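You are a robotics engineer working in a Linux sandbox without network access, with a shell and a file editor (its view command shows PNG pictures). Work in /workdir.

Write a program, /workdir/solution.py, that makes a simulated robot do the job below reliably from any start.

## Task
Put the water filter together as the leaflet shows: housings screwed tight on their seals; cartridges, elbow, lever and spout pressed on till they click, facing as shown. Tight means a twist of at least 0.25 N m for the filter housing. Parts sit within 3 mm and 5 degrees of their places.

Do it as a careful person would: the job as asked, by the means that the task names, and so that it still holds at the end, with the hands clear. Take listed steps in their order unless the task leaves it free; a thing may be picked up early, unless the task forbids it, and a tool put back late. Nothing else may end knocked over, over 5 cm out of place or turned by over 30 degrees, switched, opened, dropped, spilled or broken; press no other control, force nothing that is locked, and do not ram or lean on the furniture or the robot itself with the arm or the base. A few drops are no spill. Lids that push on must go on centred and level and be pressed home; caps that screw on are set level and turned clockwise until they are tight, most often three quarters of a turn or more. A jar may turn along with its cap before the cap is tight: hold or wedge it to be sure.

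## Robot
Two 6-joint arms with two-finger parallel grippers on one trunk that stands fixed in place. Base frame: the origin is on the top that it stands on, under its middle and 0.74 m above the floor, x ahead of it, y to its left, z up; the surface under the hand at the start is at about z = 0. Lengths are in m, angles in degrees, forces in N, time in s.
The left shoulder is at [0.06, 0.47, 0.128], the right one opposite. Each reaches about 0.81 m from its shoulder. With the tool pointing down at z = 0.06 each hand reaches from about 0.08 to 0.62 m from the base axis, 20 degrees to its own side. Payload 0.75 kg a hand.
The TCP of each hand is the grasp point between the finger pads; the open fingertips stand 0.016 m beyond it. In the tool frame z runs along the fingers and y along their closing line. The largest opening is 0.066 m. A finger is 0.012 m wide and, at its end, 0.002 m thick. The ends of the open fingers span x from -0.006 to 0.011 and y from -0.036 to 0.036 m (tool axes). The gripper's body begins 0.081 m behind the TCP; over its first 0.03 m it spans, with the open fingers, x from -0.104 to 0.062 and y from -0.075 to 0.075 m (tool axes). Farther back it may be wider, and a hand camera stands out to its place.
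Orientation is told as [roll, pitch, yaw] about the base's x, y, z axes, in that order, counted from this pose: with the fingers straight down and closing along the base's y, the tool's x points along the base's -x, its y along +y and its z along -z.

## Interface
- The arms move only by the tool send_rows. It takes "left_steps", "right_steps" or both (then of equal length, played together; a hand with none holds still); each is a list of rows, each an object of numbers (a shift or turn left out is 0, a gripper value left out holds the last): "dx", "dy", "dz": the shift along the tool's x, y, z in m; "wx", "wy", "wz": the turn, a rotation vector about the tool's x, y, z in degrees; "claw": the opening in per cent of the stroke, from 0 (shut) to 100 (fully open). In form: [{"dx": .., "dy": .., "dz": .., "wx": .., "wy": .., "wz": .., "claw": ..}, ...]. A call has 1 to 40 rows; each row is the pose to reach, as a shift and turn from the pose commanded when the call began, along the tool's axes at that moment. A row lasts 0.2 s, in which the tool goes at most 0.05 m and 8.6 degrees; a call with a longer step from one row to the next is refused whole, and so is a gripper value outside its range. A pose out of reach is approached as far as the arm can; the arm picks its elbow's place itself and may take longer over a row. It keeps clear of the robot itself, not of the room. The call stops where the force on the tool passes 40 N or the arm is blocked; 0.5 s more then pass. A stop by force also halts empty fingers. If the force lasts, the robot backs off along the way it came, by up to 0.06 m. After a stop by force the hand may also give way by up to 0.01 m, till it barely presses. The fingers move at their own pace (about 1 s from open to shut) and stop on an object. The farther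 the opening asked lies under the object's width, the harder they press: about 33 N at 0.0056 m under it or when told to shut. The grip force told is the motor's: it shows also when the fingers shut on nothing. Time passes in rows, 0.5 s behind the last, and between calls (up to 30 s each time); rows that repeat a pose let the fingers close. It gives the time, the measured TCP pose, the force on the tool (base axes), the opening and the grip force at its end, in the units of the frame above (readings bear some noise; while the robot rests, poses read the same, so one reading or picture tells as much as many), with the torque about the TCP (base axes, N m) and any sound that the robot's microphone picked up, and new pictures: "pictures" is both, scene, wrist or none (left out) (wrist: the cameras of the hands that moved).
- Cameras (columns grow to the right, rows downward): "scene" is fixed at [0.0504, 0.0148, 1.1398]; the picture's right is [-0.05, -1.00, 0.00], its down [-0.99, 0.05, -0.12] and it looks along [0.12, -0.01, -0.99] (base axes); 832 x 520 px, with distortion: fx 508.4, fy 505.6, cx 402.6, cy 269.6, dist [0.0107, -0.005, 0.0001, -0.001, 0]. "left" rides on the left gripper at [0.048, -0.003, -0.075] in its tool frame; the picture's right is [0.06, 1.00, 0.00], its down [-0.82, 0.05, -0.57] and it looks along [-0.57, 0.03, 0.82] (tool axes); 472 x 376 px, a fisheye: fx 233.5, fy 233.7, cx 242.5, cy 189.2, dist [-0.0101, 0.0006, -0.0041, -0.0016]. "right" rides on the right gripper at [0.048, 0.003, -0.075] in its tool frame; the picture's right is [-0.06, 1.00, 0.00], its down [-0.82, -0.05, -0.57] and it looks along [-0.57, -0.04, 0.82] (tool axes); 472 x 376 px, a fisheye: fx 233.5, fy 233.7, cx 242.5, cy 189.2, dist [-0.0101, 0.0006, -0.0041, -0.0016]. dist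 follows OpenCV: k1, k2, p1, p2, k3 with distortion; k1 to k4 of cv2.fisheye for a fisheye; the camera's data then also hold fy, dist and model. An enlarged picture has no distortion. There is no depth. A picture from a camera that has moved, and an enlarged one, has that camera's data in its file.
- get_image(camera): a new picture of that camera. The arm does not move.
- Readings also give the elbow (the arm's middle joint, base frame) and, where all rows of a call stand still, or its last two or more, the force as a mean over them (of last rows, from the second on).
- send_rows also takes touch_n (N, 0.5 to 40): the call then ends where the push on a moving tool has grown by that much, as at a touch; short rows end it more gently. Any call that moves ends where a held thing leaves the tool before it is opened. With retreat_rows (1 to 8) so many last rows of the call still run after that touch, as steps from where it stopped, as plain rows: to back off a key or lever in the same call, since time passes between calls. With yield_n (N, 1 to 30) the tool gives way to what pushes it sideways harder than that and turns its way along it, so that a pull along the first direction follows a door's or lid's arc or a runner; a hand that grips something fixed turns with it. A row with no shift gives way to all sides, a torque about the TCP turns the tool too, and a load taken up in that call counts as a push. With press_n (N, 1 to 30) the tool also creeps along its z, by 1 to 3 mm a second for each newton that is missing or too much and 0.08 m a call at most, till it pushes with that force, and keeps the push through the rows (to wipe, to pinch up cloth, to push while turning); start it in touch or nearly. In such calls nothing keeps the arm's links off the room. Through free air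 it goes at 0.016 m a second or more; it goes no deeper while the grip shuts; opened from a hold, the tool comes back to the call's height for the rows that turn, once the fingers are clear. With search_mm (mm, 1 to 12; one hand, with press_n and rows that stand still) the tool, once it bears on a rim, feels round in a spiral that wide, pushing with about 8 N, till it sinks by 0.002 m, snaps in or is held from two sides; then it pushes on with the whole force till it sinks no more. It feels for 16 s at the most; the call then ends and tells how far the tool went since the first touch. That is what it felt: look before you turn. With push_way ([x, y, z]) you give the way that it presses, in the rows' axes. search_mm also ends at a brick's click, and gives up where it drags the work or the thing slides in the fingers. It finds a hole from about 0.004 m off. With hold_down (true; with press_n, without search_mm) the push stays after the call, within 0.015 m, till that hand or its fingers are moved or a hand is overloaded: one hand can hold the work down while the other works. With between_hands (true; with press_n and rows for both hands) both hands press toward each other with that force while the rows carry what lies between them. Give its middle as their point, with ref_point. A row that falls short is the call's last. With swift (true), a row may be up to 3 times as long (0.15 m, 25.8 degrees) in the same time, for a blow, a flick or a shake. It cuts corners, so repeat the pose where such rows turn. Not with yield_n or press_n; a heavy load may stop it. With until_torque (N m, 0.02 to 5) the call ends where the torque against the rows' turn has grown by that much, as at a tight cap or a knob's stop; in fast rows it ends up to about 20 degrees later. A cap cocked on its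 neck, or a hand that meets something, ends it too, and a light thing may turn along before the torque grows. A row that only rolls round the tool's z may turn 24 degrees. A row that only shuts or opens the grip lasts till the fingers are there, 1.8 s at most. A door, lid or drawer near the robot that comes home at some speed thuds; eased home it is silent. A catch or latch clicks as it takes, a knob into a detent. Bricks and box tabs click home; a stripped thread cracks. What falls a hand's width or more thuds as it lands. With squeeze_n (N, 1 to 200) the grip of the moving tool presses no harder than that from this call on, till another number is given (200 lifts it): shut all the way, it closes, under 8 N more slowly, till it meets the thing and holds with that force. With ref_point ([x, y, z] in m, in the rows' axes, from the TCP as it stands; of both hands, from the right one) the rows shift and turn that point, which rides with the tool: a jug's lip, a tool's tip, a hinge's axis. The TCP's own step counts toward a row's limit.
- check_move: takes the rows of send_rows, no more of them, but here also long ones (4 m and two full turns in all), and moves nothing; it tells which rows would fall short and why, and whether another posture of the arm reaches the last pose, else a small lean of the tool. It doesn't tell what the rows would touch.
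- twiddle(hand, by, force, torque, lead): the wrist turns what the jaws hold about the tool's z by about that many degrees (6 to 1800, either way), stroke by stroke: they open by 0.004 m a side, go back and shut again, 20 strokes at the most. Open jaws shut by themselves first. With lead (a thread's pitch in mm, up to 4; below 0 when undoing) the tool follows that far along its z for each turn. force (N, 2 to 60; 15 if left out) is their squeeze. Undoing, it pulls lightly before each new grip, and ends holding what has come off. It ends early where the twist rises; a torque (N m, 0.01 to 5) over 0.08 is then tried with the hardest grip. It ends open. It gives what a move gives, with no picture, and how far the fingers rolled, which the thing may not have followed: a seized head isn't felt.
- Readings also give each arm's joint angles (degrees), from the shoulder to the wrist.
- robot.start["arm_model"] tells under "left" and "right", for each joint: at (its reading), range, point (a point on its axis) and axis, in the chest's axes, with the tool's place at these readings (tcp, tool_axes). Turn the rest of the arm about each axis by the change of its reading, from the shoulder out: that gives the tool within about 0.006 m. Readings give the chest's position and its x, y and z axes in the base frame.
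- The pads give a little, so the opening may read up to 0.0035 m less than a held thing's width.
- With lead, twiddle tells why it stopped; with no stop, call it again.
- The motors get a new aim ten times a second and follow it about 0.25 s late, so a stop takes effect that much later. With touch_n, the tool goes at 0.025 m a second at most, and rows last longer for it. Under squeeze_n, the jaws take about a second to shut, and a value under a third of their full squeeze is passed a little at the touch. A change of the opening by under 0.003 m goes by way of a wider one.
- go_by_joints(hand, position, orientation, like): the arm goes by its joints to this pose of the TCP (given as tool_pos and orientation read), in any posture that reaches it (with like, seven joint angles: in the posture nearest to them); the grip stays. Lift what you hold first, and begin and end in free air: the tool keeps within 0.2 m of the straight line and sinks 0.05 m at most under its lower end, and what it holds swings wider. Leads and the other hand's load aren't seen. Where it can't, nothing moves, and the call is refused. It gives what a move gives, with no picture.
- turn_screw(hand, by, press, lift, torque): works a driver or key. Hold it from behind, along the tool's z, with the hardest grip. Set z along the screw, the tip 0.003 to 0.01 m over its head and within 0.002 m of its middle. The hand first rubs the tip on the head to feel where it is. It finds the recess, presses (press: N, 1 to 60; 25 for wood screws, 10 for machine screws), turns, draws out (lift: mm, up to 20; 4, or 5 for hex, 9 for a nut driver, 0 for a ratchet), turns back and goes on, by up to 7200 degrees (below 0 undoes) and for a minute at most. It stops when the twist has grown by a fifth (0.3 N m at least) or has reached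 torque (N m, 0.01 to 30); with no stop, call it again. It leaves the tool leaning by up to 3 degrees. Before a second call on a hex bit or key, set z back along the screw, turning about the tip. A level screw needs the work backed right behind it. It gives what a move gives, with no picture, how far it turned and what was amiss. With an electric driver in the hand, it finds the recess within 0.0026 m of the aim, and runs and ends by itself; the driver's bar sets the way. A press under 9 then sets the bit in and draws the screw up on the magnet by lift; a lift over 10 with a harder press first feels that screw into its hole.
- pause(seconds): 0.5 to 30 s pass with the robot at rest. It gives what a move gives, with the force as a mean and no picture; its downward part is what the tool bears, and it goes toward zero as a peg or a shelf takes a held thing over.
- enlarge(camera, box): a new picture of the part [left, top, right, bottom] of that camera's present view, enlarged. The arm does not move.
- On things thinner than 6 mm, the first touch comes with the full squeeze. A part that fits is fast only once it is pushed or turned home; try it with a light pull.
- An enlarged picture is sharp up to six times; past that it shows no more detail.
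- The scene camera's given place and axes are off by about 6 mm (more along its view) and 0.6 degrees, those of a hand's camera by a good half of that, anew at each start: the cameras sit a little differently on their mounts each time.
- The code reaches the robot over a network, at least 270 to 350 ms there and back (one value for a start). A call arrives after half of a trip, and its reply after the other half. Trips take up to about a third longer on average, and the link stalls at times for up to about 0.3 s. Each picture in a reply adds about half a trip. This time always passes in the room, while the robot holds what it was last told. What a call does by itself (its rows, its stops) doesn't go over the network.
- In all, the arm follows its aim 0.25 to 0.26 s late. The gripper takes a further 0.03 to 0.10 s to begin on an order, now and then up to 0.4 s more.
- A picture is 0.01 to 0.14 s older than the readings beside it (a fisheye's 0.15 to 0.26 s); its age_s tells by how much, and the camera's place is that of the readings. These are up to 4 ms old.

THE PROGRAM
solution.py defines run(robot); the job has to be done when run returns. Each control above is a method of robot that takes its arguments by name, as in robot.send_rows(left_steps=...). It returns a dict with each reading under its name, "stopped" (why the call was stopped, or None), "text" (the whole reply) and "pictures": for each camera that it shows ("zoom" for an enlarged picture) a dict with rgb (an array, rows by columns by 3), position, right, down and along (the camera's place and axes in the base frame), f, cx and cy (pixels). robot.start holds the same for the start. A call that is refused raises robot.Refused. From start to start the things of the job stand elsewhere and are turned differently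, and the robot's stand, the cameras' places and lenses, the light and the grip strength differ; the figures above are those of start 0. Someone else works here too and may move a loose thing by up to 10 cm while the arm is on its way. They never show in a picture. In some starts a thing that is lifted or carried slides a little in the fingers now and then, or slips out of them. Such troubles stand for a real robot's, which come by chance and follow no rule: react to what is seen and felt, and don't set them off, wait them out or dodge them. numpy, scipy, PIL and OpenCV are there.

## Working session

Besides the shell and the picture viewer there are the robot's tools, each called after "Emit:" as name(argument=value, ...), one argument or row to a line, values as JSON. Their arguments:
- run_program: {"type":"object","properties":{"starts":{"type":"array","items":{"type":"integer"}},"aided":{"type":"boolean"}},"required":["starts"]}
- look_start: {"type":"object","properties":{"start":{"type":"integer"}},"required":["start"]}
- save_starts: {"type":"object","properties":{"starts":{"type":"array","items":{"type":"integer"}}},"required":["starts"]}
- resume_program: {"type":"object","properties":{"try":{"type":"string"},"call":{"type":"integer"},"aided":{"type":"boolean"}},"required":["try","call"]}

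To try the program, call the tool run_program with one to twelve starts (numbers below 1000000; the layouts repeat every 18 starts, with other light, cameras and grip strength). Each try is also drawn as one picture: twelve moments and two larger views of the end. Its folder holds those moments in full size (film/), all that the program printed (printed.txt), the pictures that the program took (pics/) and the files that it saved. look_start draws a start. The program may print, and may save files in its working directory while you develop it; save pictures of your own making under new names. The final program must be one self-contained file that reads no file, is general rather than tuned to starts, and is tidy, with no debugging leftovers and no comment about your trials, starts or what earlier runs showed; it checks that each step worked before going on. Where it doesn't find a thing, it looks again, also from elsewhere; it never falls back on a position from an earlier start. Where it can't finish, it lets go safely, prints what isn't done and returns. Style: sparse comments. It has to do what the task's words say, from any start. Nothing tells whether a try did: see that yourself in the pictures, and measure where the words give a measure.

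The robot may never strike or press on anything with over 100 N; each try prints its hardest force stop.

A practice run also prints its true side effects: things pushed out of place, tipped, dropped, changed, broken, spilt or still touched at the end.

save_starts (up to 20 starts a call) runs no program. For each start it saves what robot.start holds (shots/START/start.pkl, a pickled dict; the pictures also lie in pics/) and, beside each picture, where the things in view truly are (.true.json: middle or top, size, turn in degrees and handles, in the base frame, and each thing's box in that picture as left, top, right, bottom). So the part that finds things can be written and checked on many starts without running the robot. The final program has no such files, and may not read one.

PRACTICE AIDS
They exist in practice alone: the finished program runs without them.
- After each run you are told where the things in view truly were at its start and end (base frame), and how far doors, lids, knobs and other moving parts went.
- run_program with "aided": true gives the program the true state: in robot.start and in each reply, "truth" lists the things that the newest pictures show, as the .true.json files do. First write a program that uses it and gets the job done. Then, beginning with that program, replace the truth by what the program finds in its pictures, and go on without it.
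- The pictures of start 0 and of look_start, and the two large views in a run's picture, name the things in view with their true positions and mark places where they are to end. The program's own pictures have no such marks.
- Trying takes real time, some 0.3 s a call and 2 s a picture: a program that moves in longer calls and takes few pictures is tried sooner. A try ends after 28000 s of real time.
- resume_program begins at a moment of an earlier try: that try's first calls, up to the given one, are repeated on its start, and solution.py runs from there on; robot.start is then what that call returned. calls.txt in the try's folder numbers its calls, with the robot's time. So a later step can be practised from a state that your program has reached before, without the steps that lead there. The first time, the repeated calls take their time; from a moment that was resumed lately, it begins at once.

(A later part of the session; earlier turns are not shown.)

```bash
cd /workdir && cat build.sh && wc -l src/*.py && cat src/grasp.py && cat t26.py
```

```text
#!/bin/bash
# usage: build.sh extra modules
cd /workdir/src; out=/workdir/solution.py; : > $out
for m in kin cam solid parts fit calib arm grasp world plan find job "$@"; do [ -f $m.py ] && cat $m.py >> $out; done
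python -m py_compile $out && wc -l $out
   219 src/arm.py
    75 src/calib.py
    37 src/cam.py
    56 src/devlib.py
    31 src/exp.py
     6 src/exp1.py
     4 src/exp2.py
    22 src/exp3.py
     8 src/exp4.py
    25 src/fake.py
   316 src/find.py
   149 src/fit.py
    63 src/grasp.py
   407 src/job.py
   166 src/kin.py
    84 src/parts.py
    93 src/plan.py
   100 src/solid.py
   177 src/world.py
  2038 total


# ---- Grasps

class Grasps:
    """Tool poses in a part's frame. Those in one row differ only by a turn that the part's shape hides.

    A set is: the pinched point, how far ahead of the TCP it lies, the width there (all in mm),
    the hand's azimuths and leans about that point, and a cost."""

    def __init__(self, kind, *sets):
        self.kind, rows = kind, []
        for point, depth, width, azimuths, leans, cost in sets:
            for lean in leans:
                G = pose(rz(np.array(azimuths)) @ ry(-lean) @ DOWN, np.array(point) / 1000) @ pose(p=(-0.0025, 0, -depth / 1000))
                rows += [(g, np.array(point) / 1000, width / 1000, cost) for g in ([G] if kind in ROUND else G[:, None])]
        self.G, self.point, self.width, self.cost = (np.array(column) for column in zip(*rows))
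        self.opening = np.minimum(self.width + 0.022, STROKE)


def both_ways(*leans):
    return sorted({*leans, *(-lean for lean in leans)})


ROUND = ('seal', 'sediment', 'carbon', 'housing')
AROUND, LEANS = range(0, 360, 15), (-90, -75, -60, -45, -30, -15, 0, 12, 24, 36, 48, 60, 75, 90)
CARTRIDGE = ((0, 0, 82), 4, 38, AROUND, LEANS, 0), ((0, 0, 58), 0, 38, AROUND, both_ways(45, 60, 75, 90), 0.2)
GRASPS = {grasps.kind: grasps for grasps in (
    Grasps('seal', ((0, 0, 1.75), 11.5, 59, AROUND, (-32, -20, 0, 12, 24, 36), 0), ((0, 0, 1.75), 14.6, 59, AROUND, [0], 1),
           ((0, 0, 1.75), 15.6, 59, AROUND, [12], 1.5)),
    Grasps('elbow', ((-9, 0, 32), 12, 34, (90, 270), both_ways(0, 20, 30, 38, 45, 52, 60, 70, 80, 90, 105, 120), 0.1),
           ((-1, 0, 31), 9, 16, (0, 180), both_ways(0, 15, 30, 45), 0)),
    Grasps('lever', ((0, 0, 14), 8, 22, [a for a in AROUND if abs(a % 180 - 90) < 50], LEANS[3:-3], 0),
           ((0, -14.5, 15), 10, 51, (90, 270), both_ways(0, 30, 45, 60, 120, 135, 150), 1.5)),
    Grasps('sediment', *CARTRIDGE),
    Grasps('carbon', *CARTRIDGE),
    Grasps('housing', ((0, 0, 139), 10.5, 39.4, AROUND, LEANS[2:-2], 1.5), ((0, 0, 102), 4, 56, AROUND, LEANS, 0)),
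    Grasps('spout', ((0, 0, 112), 6, 10, AROUND, (0, 12, 24, 36), 0), ((0, 0, 112), 6, 10, AROUND, (-30, -15), 2),
           ((0, 0, 75), 6, 10, AROUND, (45, 60, 75, 90), 0.5), ((0, 0, 75), 6, 10, AROUND, (-45, -60, -75, -90), 1.5),
           ((0, 0, 75), 12, 10, (90, 270), both_ways(45, 60), 2)),
)}
STAND_OFF = 0.075


def grasp_costs(side, T, grasps, rise, scene):
    """For a part at T: each grasp's cost, and its postures (at the part, risen, half risen, backed off, half so)."""
    at = T @ grasps.G
    q = postures(side, np.stack([at, raised(at, rise), raised(at, rise / 2), backed(at, STAND_OFF), backed(at, STAND_OFF / 2)], -3))
    swing = np.abs(q - q[..., :1, :]).max((-1, -2))
    cost = strain(q).max(-1) + 2 * ramp(np.abs(q[..., 4]).min(-1), 0.5, 0) ** 2 + ramp(swing, 0.5, 1.2) ** 2
    cost += 0.5 * (angle_between(at[..., :3, 2], -Z) / 60) ** 2 + 0.15 * (at[..., 2, 0] < -0.1)
    cost = np.where((swing < 1.2) & (at[..., 2, 2] < 0.05) & (np.abs(at[..., 2, 1]) < 0.33), cost, np.inf)
    cost, q = cost.min(0), np.where((cost[1] < cost[0])[..., None, None], q[1], q[0])
    for opening in set(grasps.opening):
        balls, part = hand_balls(opening), [(MODELS[grasps.kind], T)]
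        tips = balls[:, 3] < 0.004
        for stops, spheres, things, wanted in (([0], balls[~tips], scene, 0.015), ([0], balls[tips], scene, 0.002),
                                               ([1, 2, 3, 4], balls, scene, 0.015), ([0, 4], balls, part, 0.002)):
            left = np.isfinite(cost) & (grasps.opening == opening)[:, None]
            if left.any():
                free = clearance(side, q[left][:, stops], spheres, things, wanted).min(1)
                cost[left] += np.where(free > 0, 1.5 * ramp(free, wanted, 0) ** 2, np.inf)
    return cost, q
import fv, dev
from fv import *
for r in (1, 2, 9, 17):
    w, _, e = load_state(sorted(glob.glob(f'runs/021_start{r}/state*'))[0])
    th, = w.all('elbow'); g = GRASPS['elbow']
    print(r, np.round(th.T[:3].T, 3).tolist())
    st = Stop(w, th, th.T)
    for side in SHOULDER: print(side, [(int(k), round(float(st.cost[side][k].min()), 1)) for k in np.flatnonzero(np.isfinite(st.cost[side].min(1)))])
    at = th.T @ g.G[:, 0]
    for k in range(len(at)):
        if at[k][2, 2] < 0.05 and abs(at[k][2, 1]) < 0.5:
            balls = hand_balls(g.opening[k]); tips = balls[:, 3] < 0.004
            P = apply(at[k], balls[:, :3])
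            d = distances(P, w.fixed(th), np.full(len(P), 0.06)) - balls[:, 3]
            dp = distances(P, [(th.model, th.T)], np.full(len(P), 0.06)) - balls[:, 3]
            ok = {s: bool(np.isfinite(strain(postures(s, at[k]))).any()) for s in SHOULDER}
            if d[~tips].min() > -0.002: print('   row', k, 'w', g.width[k], 'lean %.0f ytilt %.2f' % (angle_between(at[k][:3, 2], -Z), at[k][2, 1]), 'tips %.1f rest %.1f part %.1f' % (1000 * d[tips].min(), 1000 * d[~tips].min(), 1000 * dp.min()), [s for s in ok if ok[s]])
```

```bash
cd /workdir && cat src/parts.py src/solid.py
```

```text
def base_model():
    necks = [solid for x in (-50, 50) for solid in (turned([(24.7, 32), (24.7, 46), (23, 48)], 'white top', (x, 30, 0)),
                                                    turned([(4.7, 48), (4.7, 58), (3.7, 60)], 'blue', (x, 30, 0)))]
    top = [(sx * (104 + r * np.cos(a)), sy * (69 + r * np.sin(a)), z) for sx in (-1, 1) for sy in (-1, 1)
           for a in np.radians([0, 30, 60, 90]) for r, z in ((0.1, 32), (2, 31.65), (3.9, 30.6), (5.2, 29))]
    return Model(Solid(top, 'white top'), block([-110, -75, 10.5], [110, 75, 31.9], 'white', 6), *necks,
                 turned([(9.6, 32), (9.6, 48)], 'blue', (-72, -47, 0)),
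                 turned([(11, 32), (11, 48)], None, (0, -47, 0)),
                 turned([(10, 32), (10, 38)], None, (72, -47, 0)),
                 turned([(3.3, 38), (3.3, 48), (2.1, 50)], 'brass', (72, -47, 0)))


def cartridge_model(colour):
    return Model(turned([(19, 0), (19, 13.5)], colour), turned([(18.6, 13.5), (18.6, 94)], colour),
                 turned([(19, 94), (19, 98.7), (17.7, 100)], colour))


def spout_model():
    ring = rz(np.arange(0, 360, 30)) @ [5.05, 0, 0]
    bend = [(ring + [0, 30, 0]) @ rx(a).T + [0, -30, 130] for a in range(0, 181, 18)]
    return Model(turned([(5, 0), (6, 1.5), (6, 14)], 'chrome'), turned([(10.5, 14), (10.5, 42), (6.5, 50)], 'chrome'),
                 *swept([ring + [0, 0, 50], *bend, bend[-1] - [0, 0, 17]], 'chrome'))


def tray_model():
    rim = [np.array([[r, 0, z] for r in (12, 16) for z in (0, 10)]) @ rz(a + b).T + rz(a) @ [119, 119, 0]
           for a in range(0, 360, 90) for b in (0, 45, 90)]
    return Model(block([-128, -128, 0], [128, 128, 4], 'grey'), *swept(rim + rim[:1], 'grey'))


@lru_cache(8)
def hand_model(width):
    solids = [block([-27, -77, -112], [27, 77, -81]), block([-28, -25, -230], [28, 25, -112]),
              block([-104, -25, -160], [-25, 25, -108])]
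    for s in (-1, 1):
        tip = [(x, y, 16) for x in (-2, 8.4) for y in (0, 0.5)]
        middle = [(x, y, -30) for x in (-15.7, 18.2) for y in (3.2, 18.8)]
        root = [(x, y, z) for x, z in ((-24, -50), (-24, -81), (33, -45), (33, -81)) for y in (3.2, 28)]
        solids += [Solid((np.array(corners) + [0, 500 * width, 0]) * [1, s, 1], colour)
                   for corners, colour in ((tip + middle, 'black'), (middle + root, None))]
    return Model(*solids)


MODELS = {
    'base': base_model(),
    'seal': Model(*swept([np.array([[r, 0, z] for r in (25.55, 29.6) for z in (0, 3.5)]) @ rz(a).T
                          for a in range(0, 361, 15)], 'red')),
    'elbow': Model(turned([(3.1, 0), (4, 1.3), (4, 14)], 'ivory'), turned([(8, 14), (8, 38), (5, 42)], 'ivory'),
                   turned([(7.5, 0), (7.5, 22)], 'ivory', (0, 0, 32), ry(-90)),
                   turned([(6, 22), (6, 26)], 'blue', (0, 0, 32), ry(-90))),
    'lever': Model(turned([(11, 0), (11, 21), (9.5, 23)], 'glossy'), block([-3.7, -40, 8.6], [3.7, -5, 22], 'glossy', 1.2)),
    'sediment': cartridge_model('ivory'),
    'carbon': cartridge_model('black'),
    'housing': Model(turned([(29, 0), (29, 16)], 'glossy'), turned([(28, 16), (28, 122)]),
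                     turned([(28.9, 122), (28.9, 125.5), (25.5, 129)], 'blue'),
                     turned([(19.7, 129), (19.7, 142), (17.7, 144)], 'blue')),
    'spout': spout_model(),
    'tray': tray_model(),
    'rails': Model(*[block([x - 4, -110, 4], [x + 4, -40, 13], 'grey') for x in (-66, -44, 44, 66)],
                   turned([(10, 4), (10, 20)], 'grey', (0, 96, 0))),
    'leaflet': Model(Solid([(x, y, z + d) for x in (-210, 210) for y, z in ((-97.5, 0), (54, 262)) for d in (0, 2)], 'white'),
                     Solid([(x, y, z) for x in (-205, 205) for y, z in ((-90, 0), (56, 255), (97, 0))])),
}


def resting(kind, *turns):
    return [pose(R, -(MODELS[kind].corners @ R.T)[:, 2].min() * Z) for R in turns]


# The ways in which a part may be laid on the table, and all the ways in which a thing may be found.
RESTS = {kind: [pose()] for kind in MODELS} | {
    'elbow': resting('elbow', rx(90), rx(-90)),
    'lever': resting('lever', np.eye(3), rx(10) @ ry(90), rx(10) @ ry(-90)),
    'spout': resting('spout', ry(92) @ rz(-2), ry(-92) @ rz(2))}
POSES = RESTS | {kind: RESTS[kind] + resting(kind, R) for kind, R in (
    ('lever', rx(180)), ('sediment', rx(90)), ('carbon', rx(90)), ('housing', rx(90)), ('spout', rx(2)))}
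BASE_MARKS = np.array([(x, y, 0.033) for x in (-0.105, 0, 0.105) for y in (-0.07, 0, 0.07) if x or y])
FOREARM = Model(block([-28, -28, -40], [28, 28, 330]))
UPPER_ARM = Model(Solid([(x + a, y, z) for a, z in ((0, -40), (40, 330)) for x in (-35, 45) for y in (-50, 50)]))
ROBOT_STAND = Model(turned([(55, 0), (55, 25)]), turned([(25, 0), (25, 1100)]),
                    *[solid for y in (-470, 470) for solid in (turned([(125, 0), (125, 22)], None, (60, y, 0)),
                                                               turned([(70, 0), (70, 160)], None, (60, y, 0)))])


# ---- Models

class Solid:
    """A convex piece of a model, from corners in mm. One without a colour has no outline to fit."""

    def __init__(self, corners, colour=None):
        p = np.asarray(corners, float) / 1000
        hull = ConvexHull(p)
        eq, self.colour = hull.equations, colour
        face, k = np.divmod(np.arange(3 * len(eq)), 3)
        other = hull.neighbors.ravel()
        keep = (face < other) & (np.sum(eq[face, :3] * eq[other, :3], 1) < 1 - 1e-7)
        face, other, k = face[keep], other[keep], k[keep]
        self.a, self.b = p[hull.simplices[face, (k + 1) % 3]], p[hull.simplices[face, (k + 2) % 3]]
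        self.sides = eq[face], eq[other]
        self.planes = eq[np.unique(np.round(eq, 6) + 0.0, axis=0, return_index=True)[1]]
        self.corners = p[hull.vertices]
        self.middle, self.half = (p.min(0) + p.max(0)) / 2, np.ptp(p, axis=0) / 2
        self.radius = np.linalg.norm(p - self.middle, axis=1).max()

    def hit(self, eye, rays):
        depth = np.full(len(rays), np.inf)
        to = self.middle - eye
        near = np.flatnonzero(to @ to - (rays @ to) ** 2 < self.radius ** 2)
        if len(near):
            slope = rays[near] @ self.planes[:, :3].T
            t = -(self.planes[:, :3] @ eye + self.planes[:, 3]) / (slope + 1e-15)
            enter, leave = np.where(slope < 0, t, 0).max(1), np.where(slope < 0, np.inf, t).min(1)
            depth[near] = np.where((enter < leave) & (enter > 0), enter, np.inf)
        return depth

    def outline(self, eye, step):
        """Points, tangents and outward directions of the silhouette."""
        front, back = (side[:, :3] @ eye + side[:, 3] > 0 for side in self.sides)
        a, b = self.a[front != back], self.b[front != back]
        length = np.linalg.norm(b - a, axis=1)
        ends = np.cumsum(length)
        s = np.arange(0.5 * step, length.sum() - 1e-9, step)
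        i = np.searchsorted(ends, s)
        along = (b - a)[i] / length[i, None]
        p = b[i] - along * (ends[i] - s)[:, None]
        out = unit(np.cross(along, p - eye))
        return p, along, out * np.sign(np.sum(out * (p - self.middle), 1))[:, None]


class Model:
    def __init__(self, *solids):
        self.solids = solids
        self.corners = p = np.vstack([s.corners for s in solids])
        self.middle, self.half = (p.min(0) + p.max(0)) / 2, np.ptp(p, axis=0) / 2
        self.radius = np.linalg.norm(p - self.middle, axis=1).max()


def turned(profile, colour=None, at=(0, 0, 0), R=np.eye(3)):
    """A solid of revolution from (radius, height) pairs."""
    a = np.arange(28) * 2 * np.pi / 28
    p = np.vstack([np.c_[1.004 * r * np.cos(a), 1.004 * r * np.sin(a), h + 0 * a] for r, h in profile])
    return Solid(p @ R.T + at, colour)


def block(lo, hi, colour=None, fillet=0.0):
    signs = np.array([(i, j, k) for i in (-1, 1) for j in (-1, 1) for k in (-1, 1)])
    core = np.where(signs < 0, lo, hi) - signs * fillet
    fan = unit(np.array([v for v in np.ndindex(3, 3, 3) if max(v) == 2], float))
    return Solid(np.vstack([c + fillet * fan * s for c, s in zip(core, signs)]), colour)


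def swept(sections, colour):
    return [Solid(np.vstack(pair), colour) for pair in zip(sections[:-1], sections[1:])]


def cast(scene, eye, rays):
    """Depth and colour of the first solid that each ray meets, and its number; scene: [(model, pose)]."""
    depth, first, colours = np.full(len(rays), np.inf), np.full(len(rays), -1), []
    for model, T in scene:
        e, r = (eye - T[:3, 3]) @ T[:3, :3], rays @ T[:3, :3]
        to = model.middle - e
        if np.any(to @ to - np.maximum(r @ to, 0) ** 2 < model.radius ** 2):
            for solid in model.solids:
                d = solid.hit(e, r)
                first[d < depth] = len(colours)
                depth = np.minimum(d, depth)
                colours.append(solid.colour or '')
    return depth, np.array(colours + [''])[first], first


def distances(points, scene, cap):
    """Distance from points to the nearest solid, where it is under cap."""
    best = np.array(cap, float)
    for model, T in scene:
        p = (points - T[:3, 3]) @ T[:3, :3]
        near = np.flatnonzero((np.abs(p - model.middle) - model.half).max(1) < best)
        for solid in model.solids if len(near) else ():
            box = np.linalg.norm(np.maximum(np.abs(p[near] - solid.middle) - solid.half, 0), axis=1)
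            i, box = near[box < best[near]], box[box < best[near]]
            d = (p[i] @ solid.planes[:, :3].T + solid.planes[:, 3]).max(1)
            best[i] = np.minimum(best[i], np.where(box > 0, np.maximum(d, box), d))
    return best
```

```bash
cd /workdir && cat src/plan.py src/world.py
```

```text
# ---- Planning

class Stop:
    """A pose where a part may be taken or left, with the cost and the postures of each grasp there."""

    def __init__(self, world, thing, T, rise=0.04, penalty=0.0, wary=True):
        self.T, self.penalty, self.cost, self.q, grasps = T, penalty, {}, {}, GRASPS[thing.kind]
        for side in SHOULDER:
            self.cost[side], self.q[side] = grasp_costs(side, T, grasps, rise, world.fixed(thing))
            self.cost[side] += (grasps.cost / 2 + wary * world.spoilt[side, thing.kind])[:, None]

    def keep_to(self, arm):
        """Leaves only the grasp that an arm has now."""
        for side in SHOULDER:
            self.cost[side][:], self.q[side][:] = np.inf, arm.q
        self.cost[arm.side][arm.row] = 0


class Move:
    """The best way for one hand to take a part from one stop to another."""

    def __init__(self, thing, start, end):
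        self.thing, self.end, self.cost = thing, end, np.inf
        for side in SHOULDER:
            q0, q1 = start.q[side][:, :, None], end.q[side][:, None]
            cost = start.cost[side][:, :, None] + end.cost[side][:, None]
            cost = np.where(np.isfinite(cost), cost + 0.1 * np.linalg.norm((q0 - q1)[..., 0, :], axis=-1), np.inf)
            k, i, j = np.unravel_index(np.argmin(cost), cost.shape)
            if cost[k, i, j] + end.penalty < self.cost:
                self.cost, self.side, self.row = cost[k, i, j] + end.penalty, side, k
                self.pick, self.place = start.q[side][k, i], end.q[side][k, j]


def free_spots(world, thing, count):
    """Poses in which a part can rest on the open table."""
    scene, found = [(ROBOT_STAND, pose()), *world.scenery(thing)], []
    for _ in range(40 * count):
        rests = RESTS[thing.kind]
        T = pose(rz(world.rng.uniform(0, 360)), world.rng.uniform([0.1, -0.38, 0], [0.52, 0.38, 0])) @ rests[world.rng.integers(len(rests))]
        balls = skin_balls(thing.model, T)[:, :3]
        if distances(balls, scene, np.full(len(balls), 0.03)).min() > 0.022:
            found.append(T)
        if len(found) == count:
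            break
    return found


def first_move(world, thing, goals):
    """The first move on the cheapest way to one of the goals, by way of the table if need be."""
    stops = [Stop(world, thing, thing.T), *goals]
    for arm in world.arms.values():
        if arm.held is thing:
            stops[0].keep_to(arm)
    best = min((Move(thing, stops[0], goal) for goal in goals), key=lambda move: move.cost)
    total = best.cost
    for bearable in (4, 8, np.inf, np.inf):
        if total < bearable:
            break
        stops += [Stop(world, thing, T, 0.04, 2 + 2 * (T[2, 2] < thing.T[2, 2] - 0.5), False) for T in free_spots(world, thing, 30)]
        each = np.array([np.concatenate([stop.cost[side].min(1) for side in SHOULDER]) for stop in stops])
        cost = (each[:, None] + each).min(2) + [stop.penalty + 0.3 for stop in stops]
        totals, before = dijkstra(np.where(np.isfinite(cost), cost, 0), indices=0, return_predecessors=True)
        n = 1 + np.argmin(totals[1:1 + len(goals)])
        total = totals[n]
        if np.isfinite(total):
            while before[n]:
                n = before[n]
            best = Move(thing, stops[0], stops[n])
    return best if np.isfinite(total) else None


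class Stroke:
    """The best grasp to turn a seated part with, and how far it goes toward an angle (degrees, about z)."""

    def __init__(self, world, thing, angle):
        self.thing, self.cost = thing, np.inf
        turns = np.linspace(0, angle, int(abs(angle) / 15.01) + 2)
        stops = [Stop(world, thing, thing.T @ pose(rz(a)), 0.004) for a in turns[:1 if thing.kind in ROUND else None]]
        for side in SHOULDER:
            if thing.kind in ROUND:
                cost, q = (np.array([np.roll(x[side], round(-a / 15), 1) for a in turns]) for x in (stops[0].cost, stops[0].q))
            else:
                cost, q = np.array([stop.cost[side] for stop in stops]), np.array([stop.q[side] for stop in stops])
            cost[1:][~(np.abs(np.diff(q[..., 0, :], axis=0)).max(-1) < 0.6)] = np.inf
            cost = np.maximum.accumulate(cost)[1:] + 1.5 * (len(turns) - 1) / np.arange(1, len(turns))[:, None, None]
            cost += 9 * (GRASPS[thing.kind].width > 0.05)[:, None]
            n, k, i = np.unravel_index(np.argmin(cost), cost.shape)
            if cost[n, k, i] < self.cost:
                self.cost, self.side, self.row, self.angle, self.pick = cost[n, k, i], side, k, turns[n + 1], q[0, k, i]
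        if np.isinf(self.cost):
            raise Trouble('no hand can turn the %s' % thing.kind)


# ---- The world as the robot knows it

PARKED = {'left': np.radians([-12, -42, 100, 0, 75, 0]), 'right': np.radians([12, -42, 100, 0, 75, 0])}
CLUTTER = 0.175
HAND_CAMERA = np.array([0.048, 0, -0.075])


class Thing:
    """Something on the table. A part on the filter's base has a seat: its pose in the base's frame."""

    def __init__(self, kind, T):
        self.kind, self.model, self.T, self.seat = kind, MODELS[kind], T, None
        self.doubt, self.unsure = spread(0.003, 3), False

    @property
    def middle(self):
        return apply(self.T, self.model.middle)

    @property
    def corners(self):
        return apply(self.T, self.model.corners)

    def refine(self, view, others, scatter, starts=5):
        """Fits the thing in a view, whose own error is scatter, and takes over a good fit."""
        S, rng = self.doubt + scatter, np.random.default_rng(0)
        fit = Fit([view], self.model, self.T, S, others)
        for _ in range(starts - 1):
            if fit.score < 0.85 and fit.count:
                start = nudged(self.T, 1.3 * np.linalg.cholesky(S) @ rng.normal(size=6), self.middle)
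                fit = max(fit, Fit([view], self.model, self.T, S, others, start), key=lambda f: f.score - f.surprise / 200)
        fit.good = fit.score > 0.45 and fit.count > 20 and fit.surprise < 30
        if fit.good:
            K = self.doubt @ np.linalg.inv(S)
            self.T, self.doubt = nudged(self.T, K @ fit.miss, self.middle), self.doubt - K @ (S - fit.doubt) @ K.T
        return fit


def agreement(fits):
    """How well a thing matches in several views; nothing if they show too little of it."""
    weights = [min(fit.count, 150) * (fit.count > 20) for fit in fits]
    return np.average([fit.score * (fit.surprise < 30) for fit in fits], weights=weights) if any(weights) else 0


class World:
    def __init__(self, robot):
        self.robot, self.calibration = robot, Calibration()
        self.readings = {side: Reading(side, robot.start) for side in SHOULDER}
        self.arms = {side: Arm(self, side) for side in SHOULDER}
        self.things, self.gains, self.sounds, self.rng = [], {}, [], np.random.default_rng(0)
        self.spoilt = {(side, kind): np.zeros(len(GRASPS[kind].G)) for side in SHOULDER for kind in GRASPS}
        self.spot, self.walls, self.refuted, self.begun = 0.3 * X, (0.6, 0.58), [], False
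        self.enclose(CLUTTER)

    def enclose(self, clutter):
        """Builds table and walls; things that are not yet found may stand up to the height clutter."""
        back, left = 1000 * np.array(self.walls)
        self.room = Model(block([-600, -1200, -300], [1200, 1200, 0]), block([60, -1200, -300], [1200, 1200, 1000 * clutter]),
                          block([back, -1200, 0], [1300, 1200, 1200]), block([-600, left, 0], [1200, 1300, 1200]))

    def call(self, name, **arguments):
        try:
            reply = getattr(self.robot, name)(**arguments)
        except self.robot.Refused as refusal:
            raise Trouble('a call was refused: %s' % refusal)
        for side in SHOULDER:
            if side + '_tool_pos' in reply:
                self.readings[side] = Reading(side, reply)
        self.sounds += re.findall('snap|click|pop|crack|thud', str(reply.get('heard', '')))
        return reply

    def other(self, arm):
        return next(other for other in self.arms.values() if other is not arm)

    def all(self, kind):
        return [thing for thing in self.things if thing.kind == kind]

    def scenery(self, *without):
        base = self.calibration.base()
        for thing in self.things:
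            if thing.kind == 'base' or thing.seat is not None:
                thing.T = base if thing.seat is None else base @ thing.seat
        for arm in self.arms.values():
            if arm.held:
                arm.held.T = arm.T @ arm.grip
        return [(thing.model, thing.T) for thing in self.things if thing not in without]

    def fixed(self, *without):
        return [(self.room, pose()), (ROBOT_STAND, pose()), *self.scenery(*without)]

    def obstacles(self, arm, *without):
        return self.fixed(arm.held, *without) + self.other(arm).body()

    def parked(self, arm):
        return np.abs(arm.q - PARKED[arm.side]).max() < 0.15

    def park(self, arm):
        if not self.parked(arm):
            arm.travel(PARKED[arm.side])

    def view(self, picture, side, scale=1.0):
        view = View(picture, self.gains[side], self.readings[side], scale)
        view.T = self.calibration.camera(view)
        view.blockers = [piece for arm in self.arms.values() for piece in arm.body()]
        return view

    def look(self, side):
        picture, = self.call('get_image', camera=side)['pictures'].values()
        self.gains[side] = balance(picture['rgb'], self.gains.get(side))
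        return self.view(picture, side)

    def zoom(self, view, points, margin=12):
        """An enlarged picture of some points, no finer than the models are."""
        uv, size = view.project(points), np.array(view.rgb.shape[1::-1])
        lo, hi = np.clip(uv.min(0) - margin, 0, size - 40), np.clip(uv.max(0) + margin, 40, size)
        short = np.maximum(0, size / 6 - (hi - lo)) / 2
        box = np.r_[np.maximum(lo - short, 0), np.minimum(hi + short, size)].astype(int).tolist()
        picture = self.call('enlarge', camera=view.side, box=box)['pictures']['zoom']
        pixel = np.linalg.norm(np.mean(points, 0) - view.T[:3, 3]) / picture['f']
        return self.view(picture, view.side, min(1.0, pixel / 0.0002))

    def vantage(self, arm, points, distance, lean, without=(), dislike=None):
        """A posture from which a hand's camera sees most of the points, with room around the arm; None if there is none."""
        count, uniform = 2000, self.rng.uniform
        R = rz(uniform(0, 360, count)) @ ry(uniform(*lean, count)) @ DOWN @ rz(uniform(0, 360, count)) @ ry(16)
        eyes = np.mean(points, 0) - uniform(*distance, (count, 1)) * (R @ ry(-16) @ Z)
        tools = pose(R, eyes - R @ HAND_CAMERA)
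        q = postures(arm.side, tools)[0]
        cost = strain(q) + 9 * (q[:, 4] < 0.25) + 0.25 * np.linalg.norm((q - arm.q) * [1, 1, 1, 0.7, 0.7, 0.5], axis=1)
        cost += dislike(q, eyes) if dislike else 0
        order = np.argsort(np.nan_to_num(cost, nan=np.inf))[:600]
        order = order[cost[order] < 9]
        if len(order):
            order = order[clearance(arm.side, q[order], arm.balls(), self.obstacles(arm), 0.04) > 0.035][:60]
        scene = self.scenery(*without) + self.other(arm).body() + [(ROBOT_STAND, pose())]
        for k in order:
            depth = cast([*scene, (arm.body()[0][0], tools[k])], eyes[k], unit(points - eyes[k]))[0]
            cost[k] += 4 * np.mean(depth < np.linalg.norm(points - eyes[k], axis=1) - 0.004)
        return q[order[np.argmin(cost[order])]] if len(order) else None

    def go_to_see(self, arm, *what, **how):
        q = self.vantage(arm, *what, **how)
        if q is None:
            raise Trouble('the %s hand has no place to look from' % arm.side)
        arm.travel(q)

    def sight_base(self, views):
        base, = self.all('base')
        return self.calibration.learn(views, self.calibration.base, base.model, spread(0.0005, 0.2), self.scenery(base))

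    def sight_fingers(self, view):
        blockers, view.blockers = view.blockers, []
        fit = self.calibration.learn([view], lambda x: self.calibration.tool(view.reading, x),
                                     hand_model(round(view.reading.width, 4)), spread(0.0007, 0.2))
        view.blockers = blockers
        return fit

    def calibrate(self, arm):
        """Learns an arm's errors from steep, near looks at the base from different sides."""
        been = []

        def dislike(q, eyes):
            folded = np.linalg.norm(chain(arm.side, q)[4][:, :2, 3] - SHOULDER[arm.side][:2], axis=1) < 0.2
            return 9 * folded + sum(2 * ramp(np.linalg.norm(q - old, axis=1), 2, 0) for old in been)

        for _ in range(8):
            self.go_to_see(arm, apply(self.calibration.base(), BASE_MARKS), (0.26, 0.36), (0, 40), dislike=dislike)
            view = self.look(arm.side)
            fit = self.sight_base([view])
            if fit.good:
                been.append(arm.q)
                fingers = len(been) in (1, 3) and self.sight_fingers(view)
                note('cal', arm.side, round(fit.score, 2), fit.count, fingers and fingers.good, dg(self.calibration.zeros(arm.side)))  #dev
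            if len(been) == 4:
                return
        raise Trouble('the %s hand\'s camera does not find the base' % arm.side)
```

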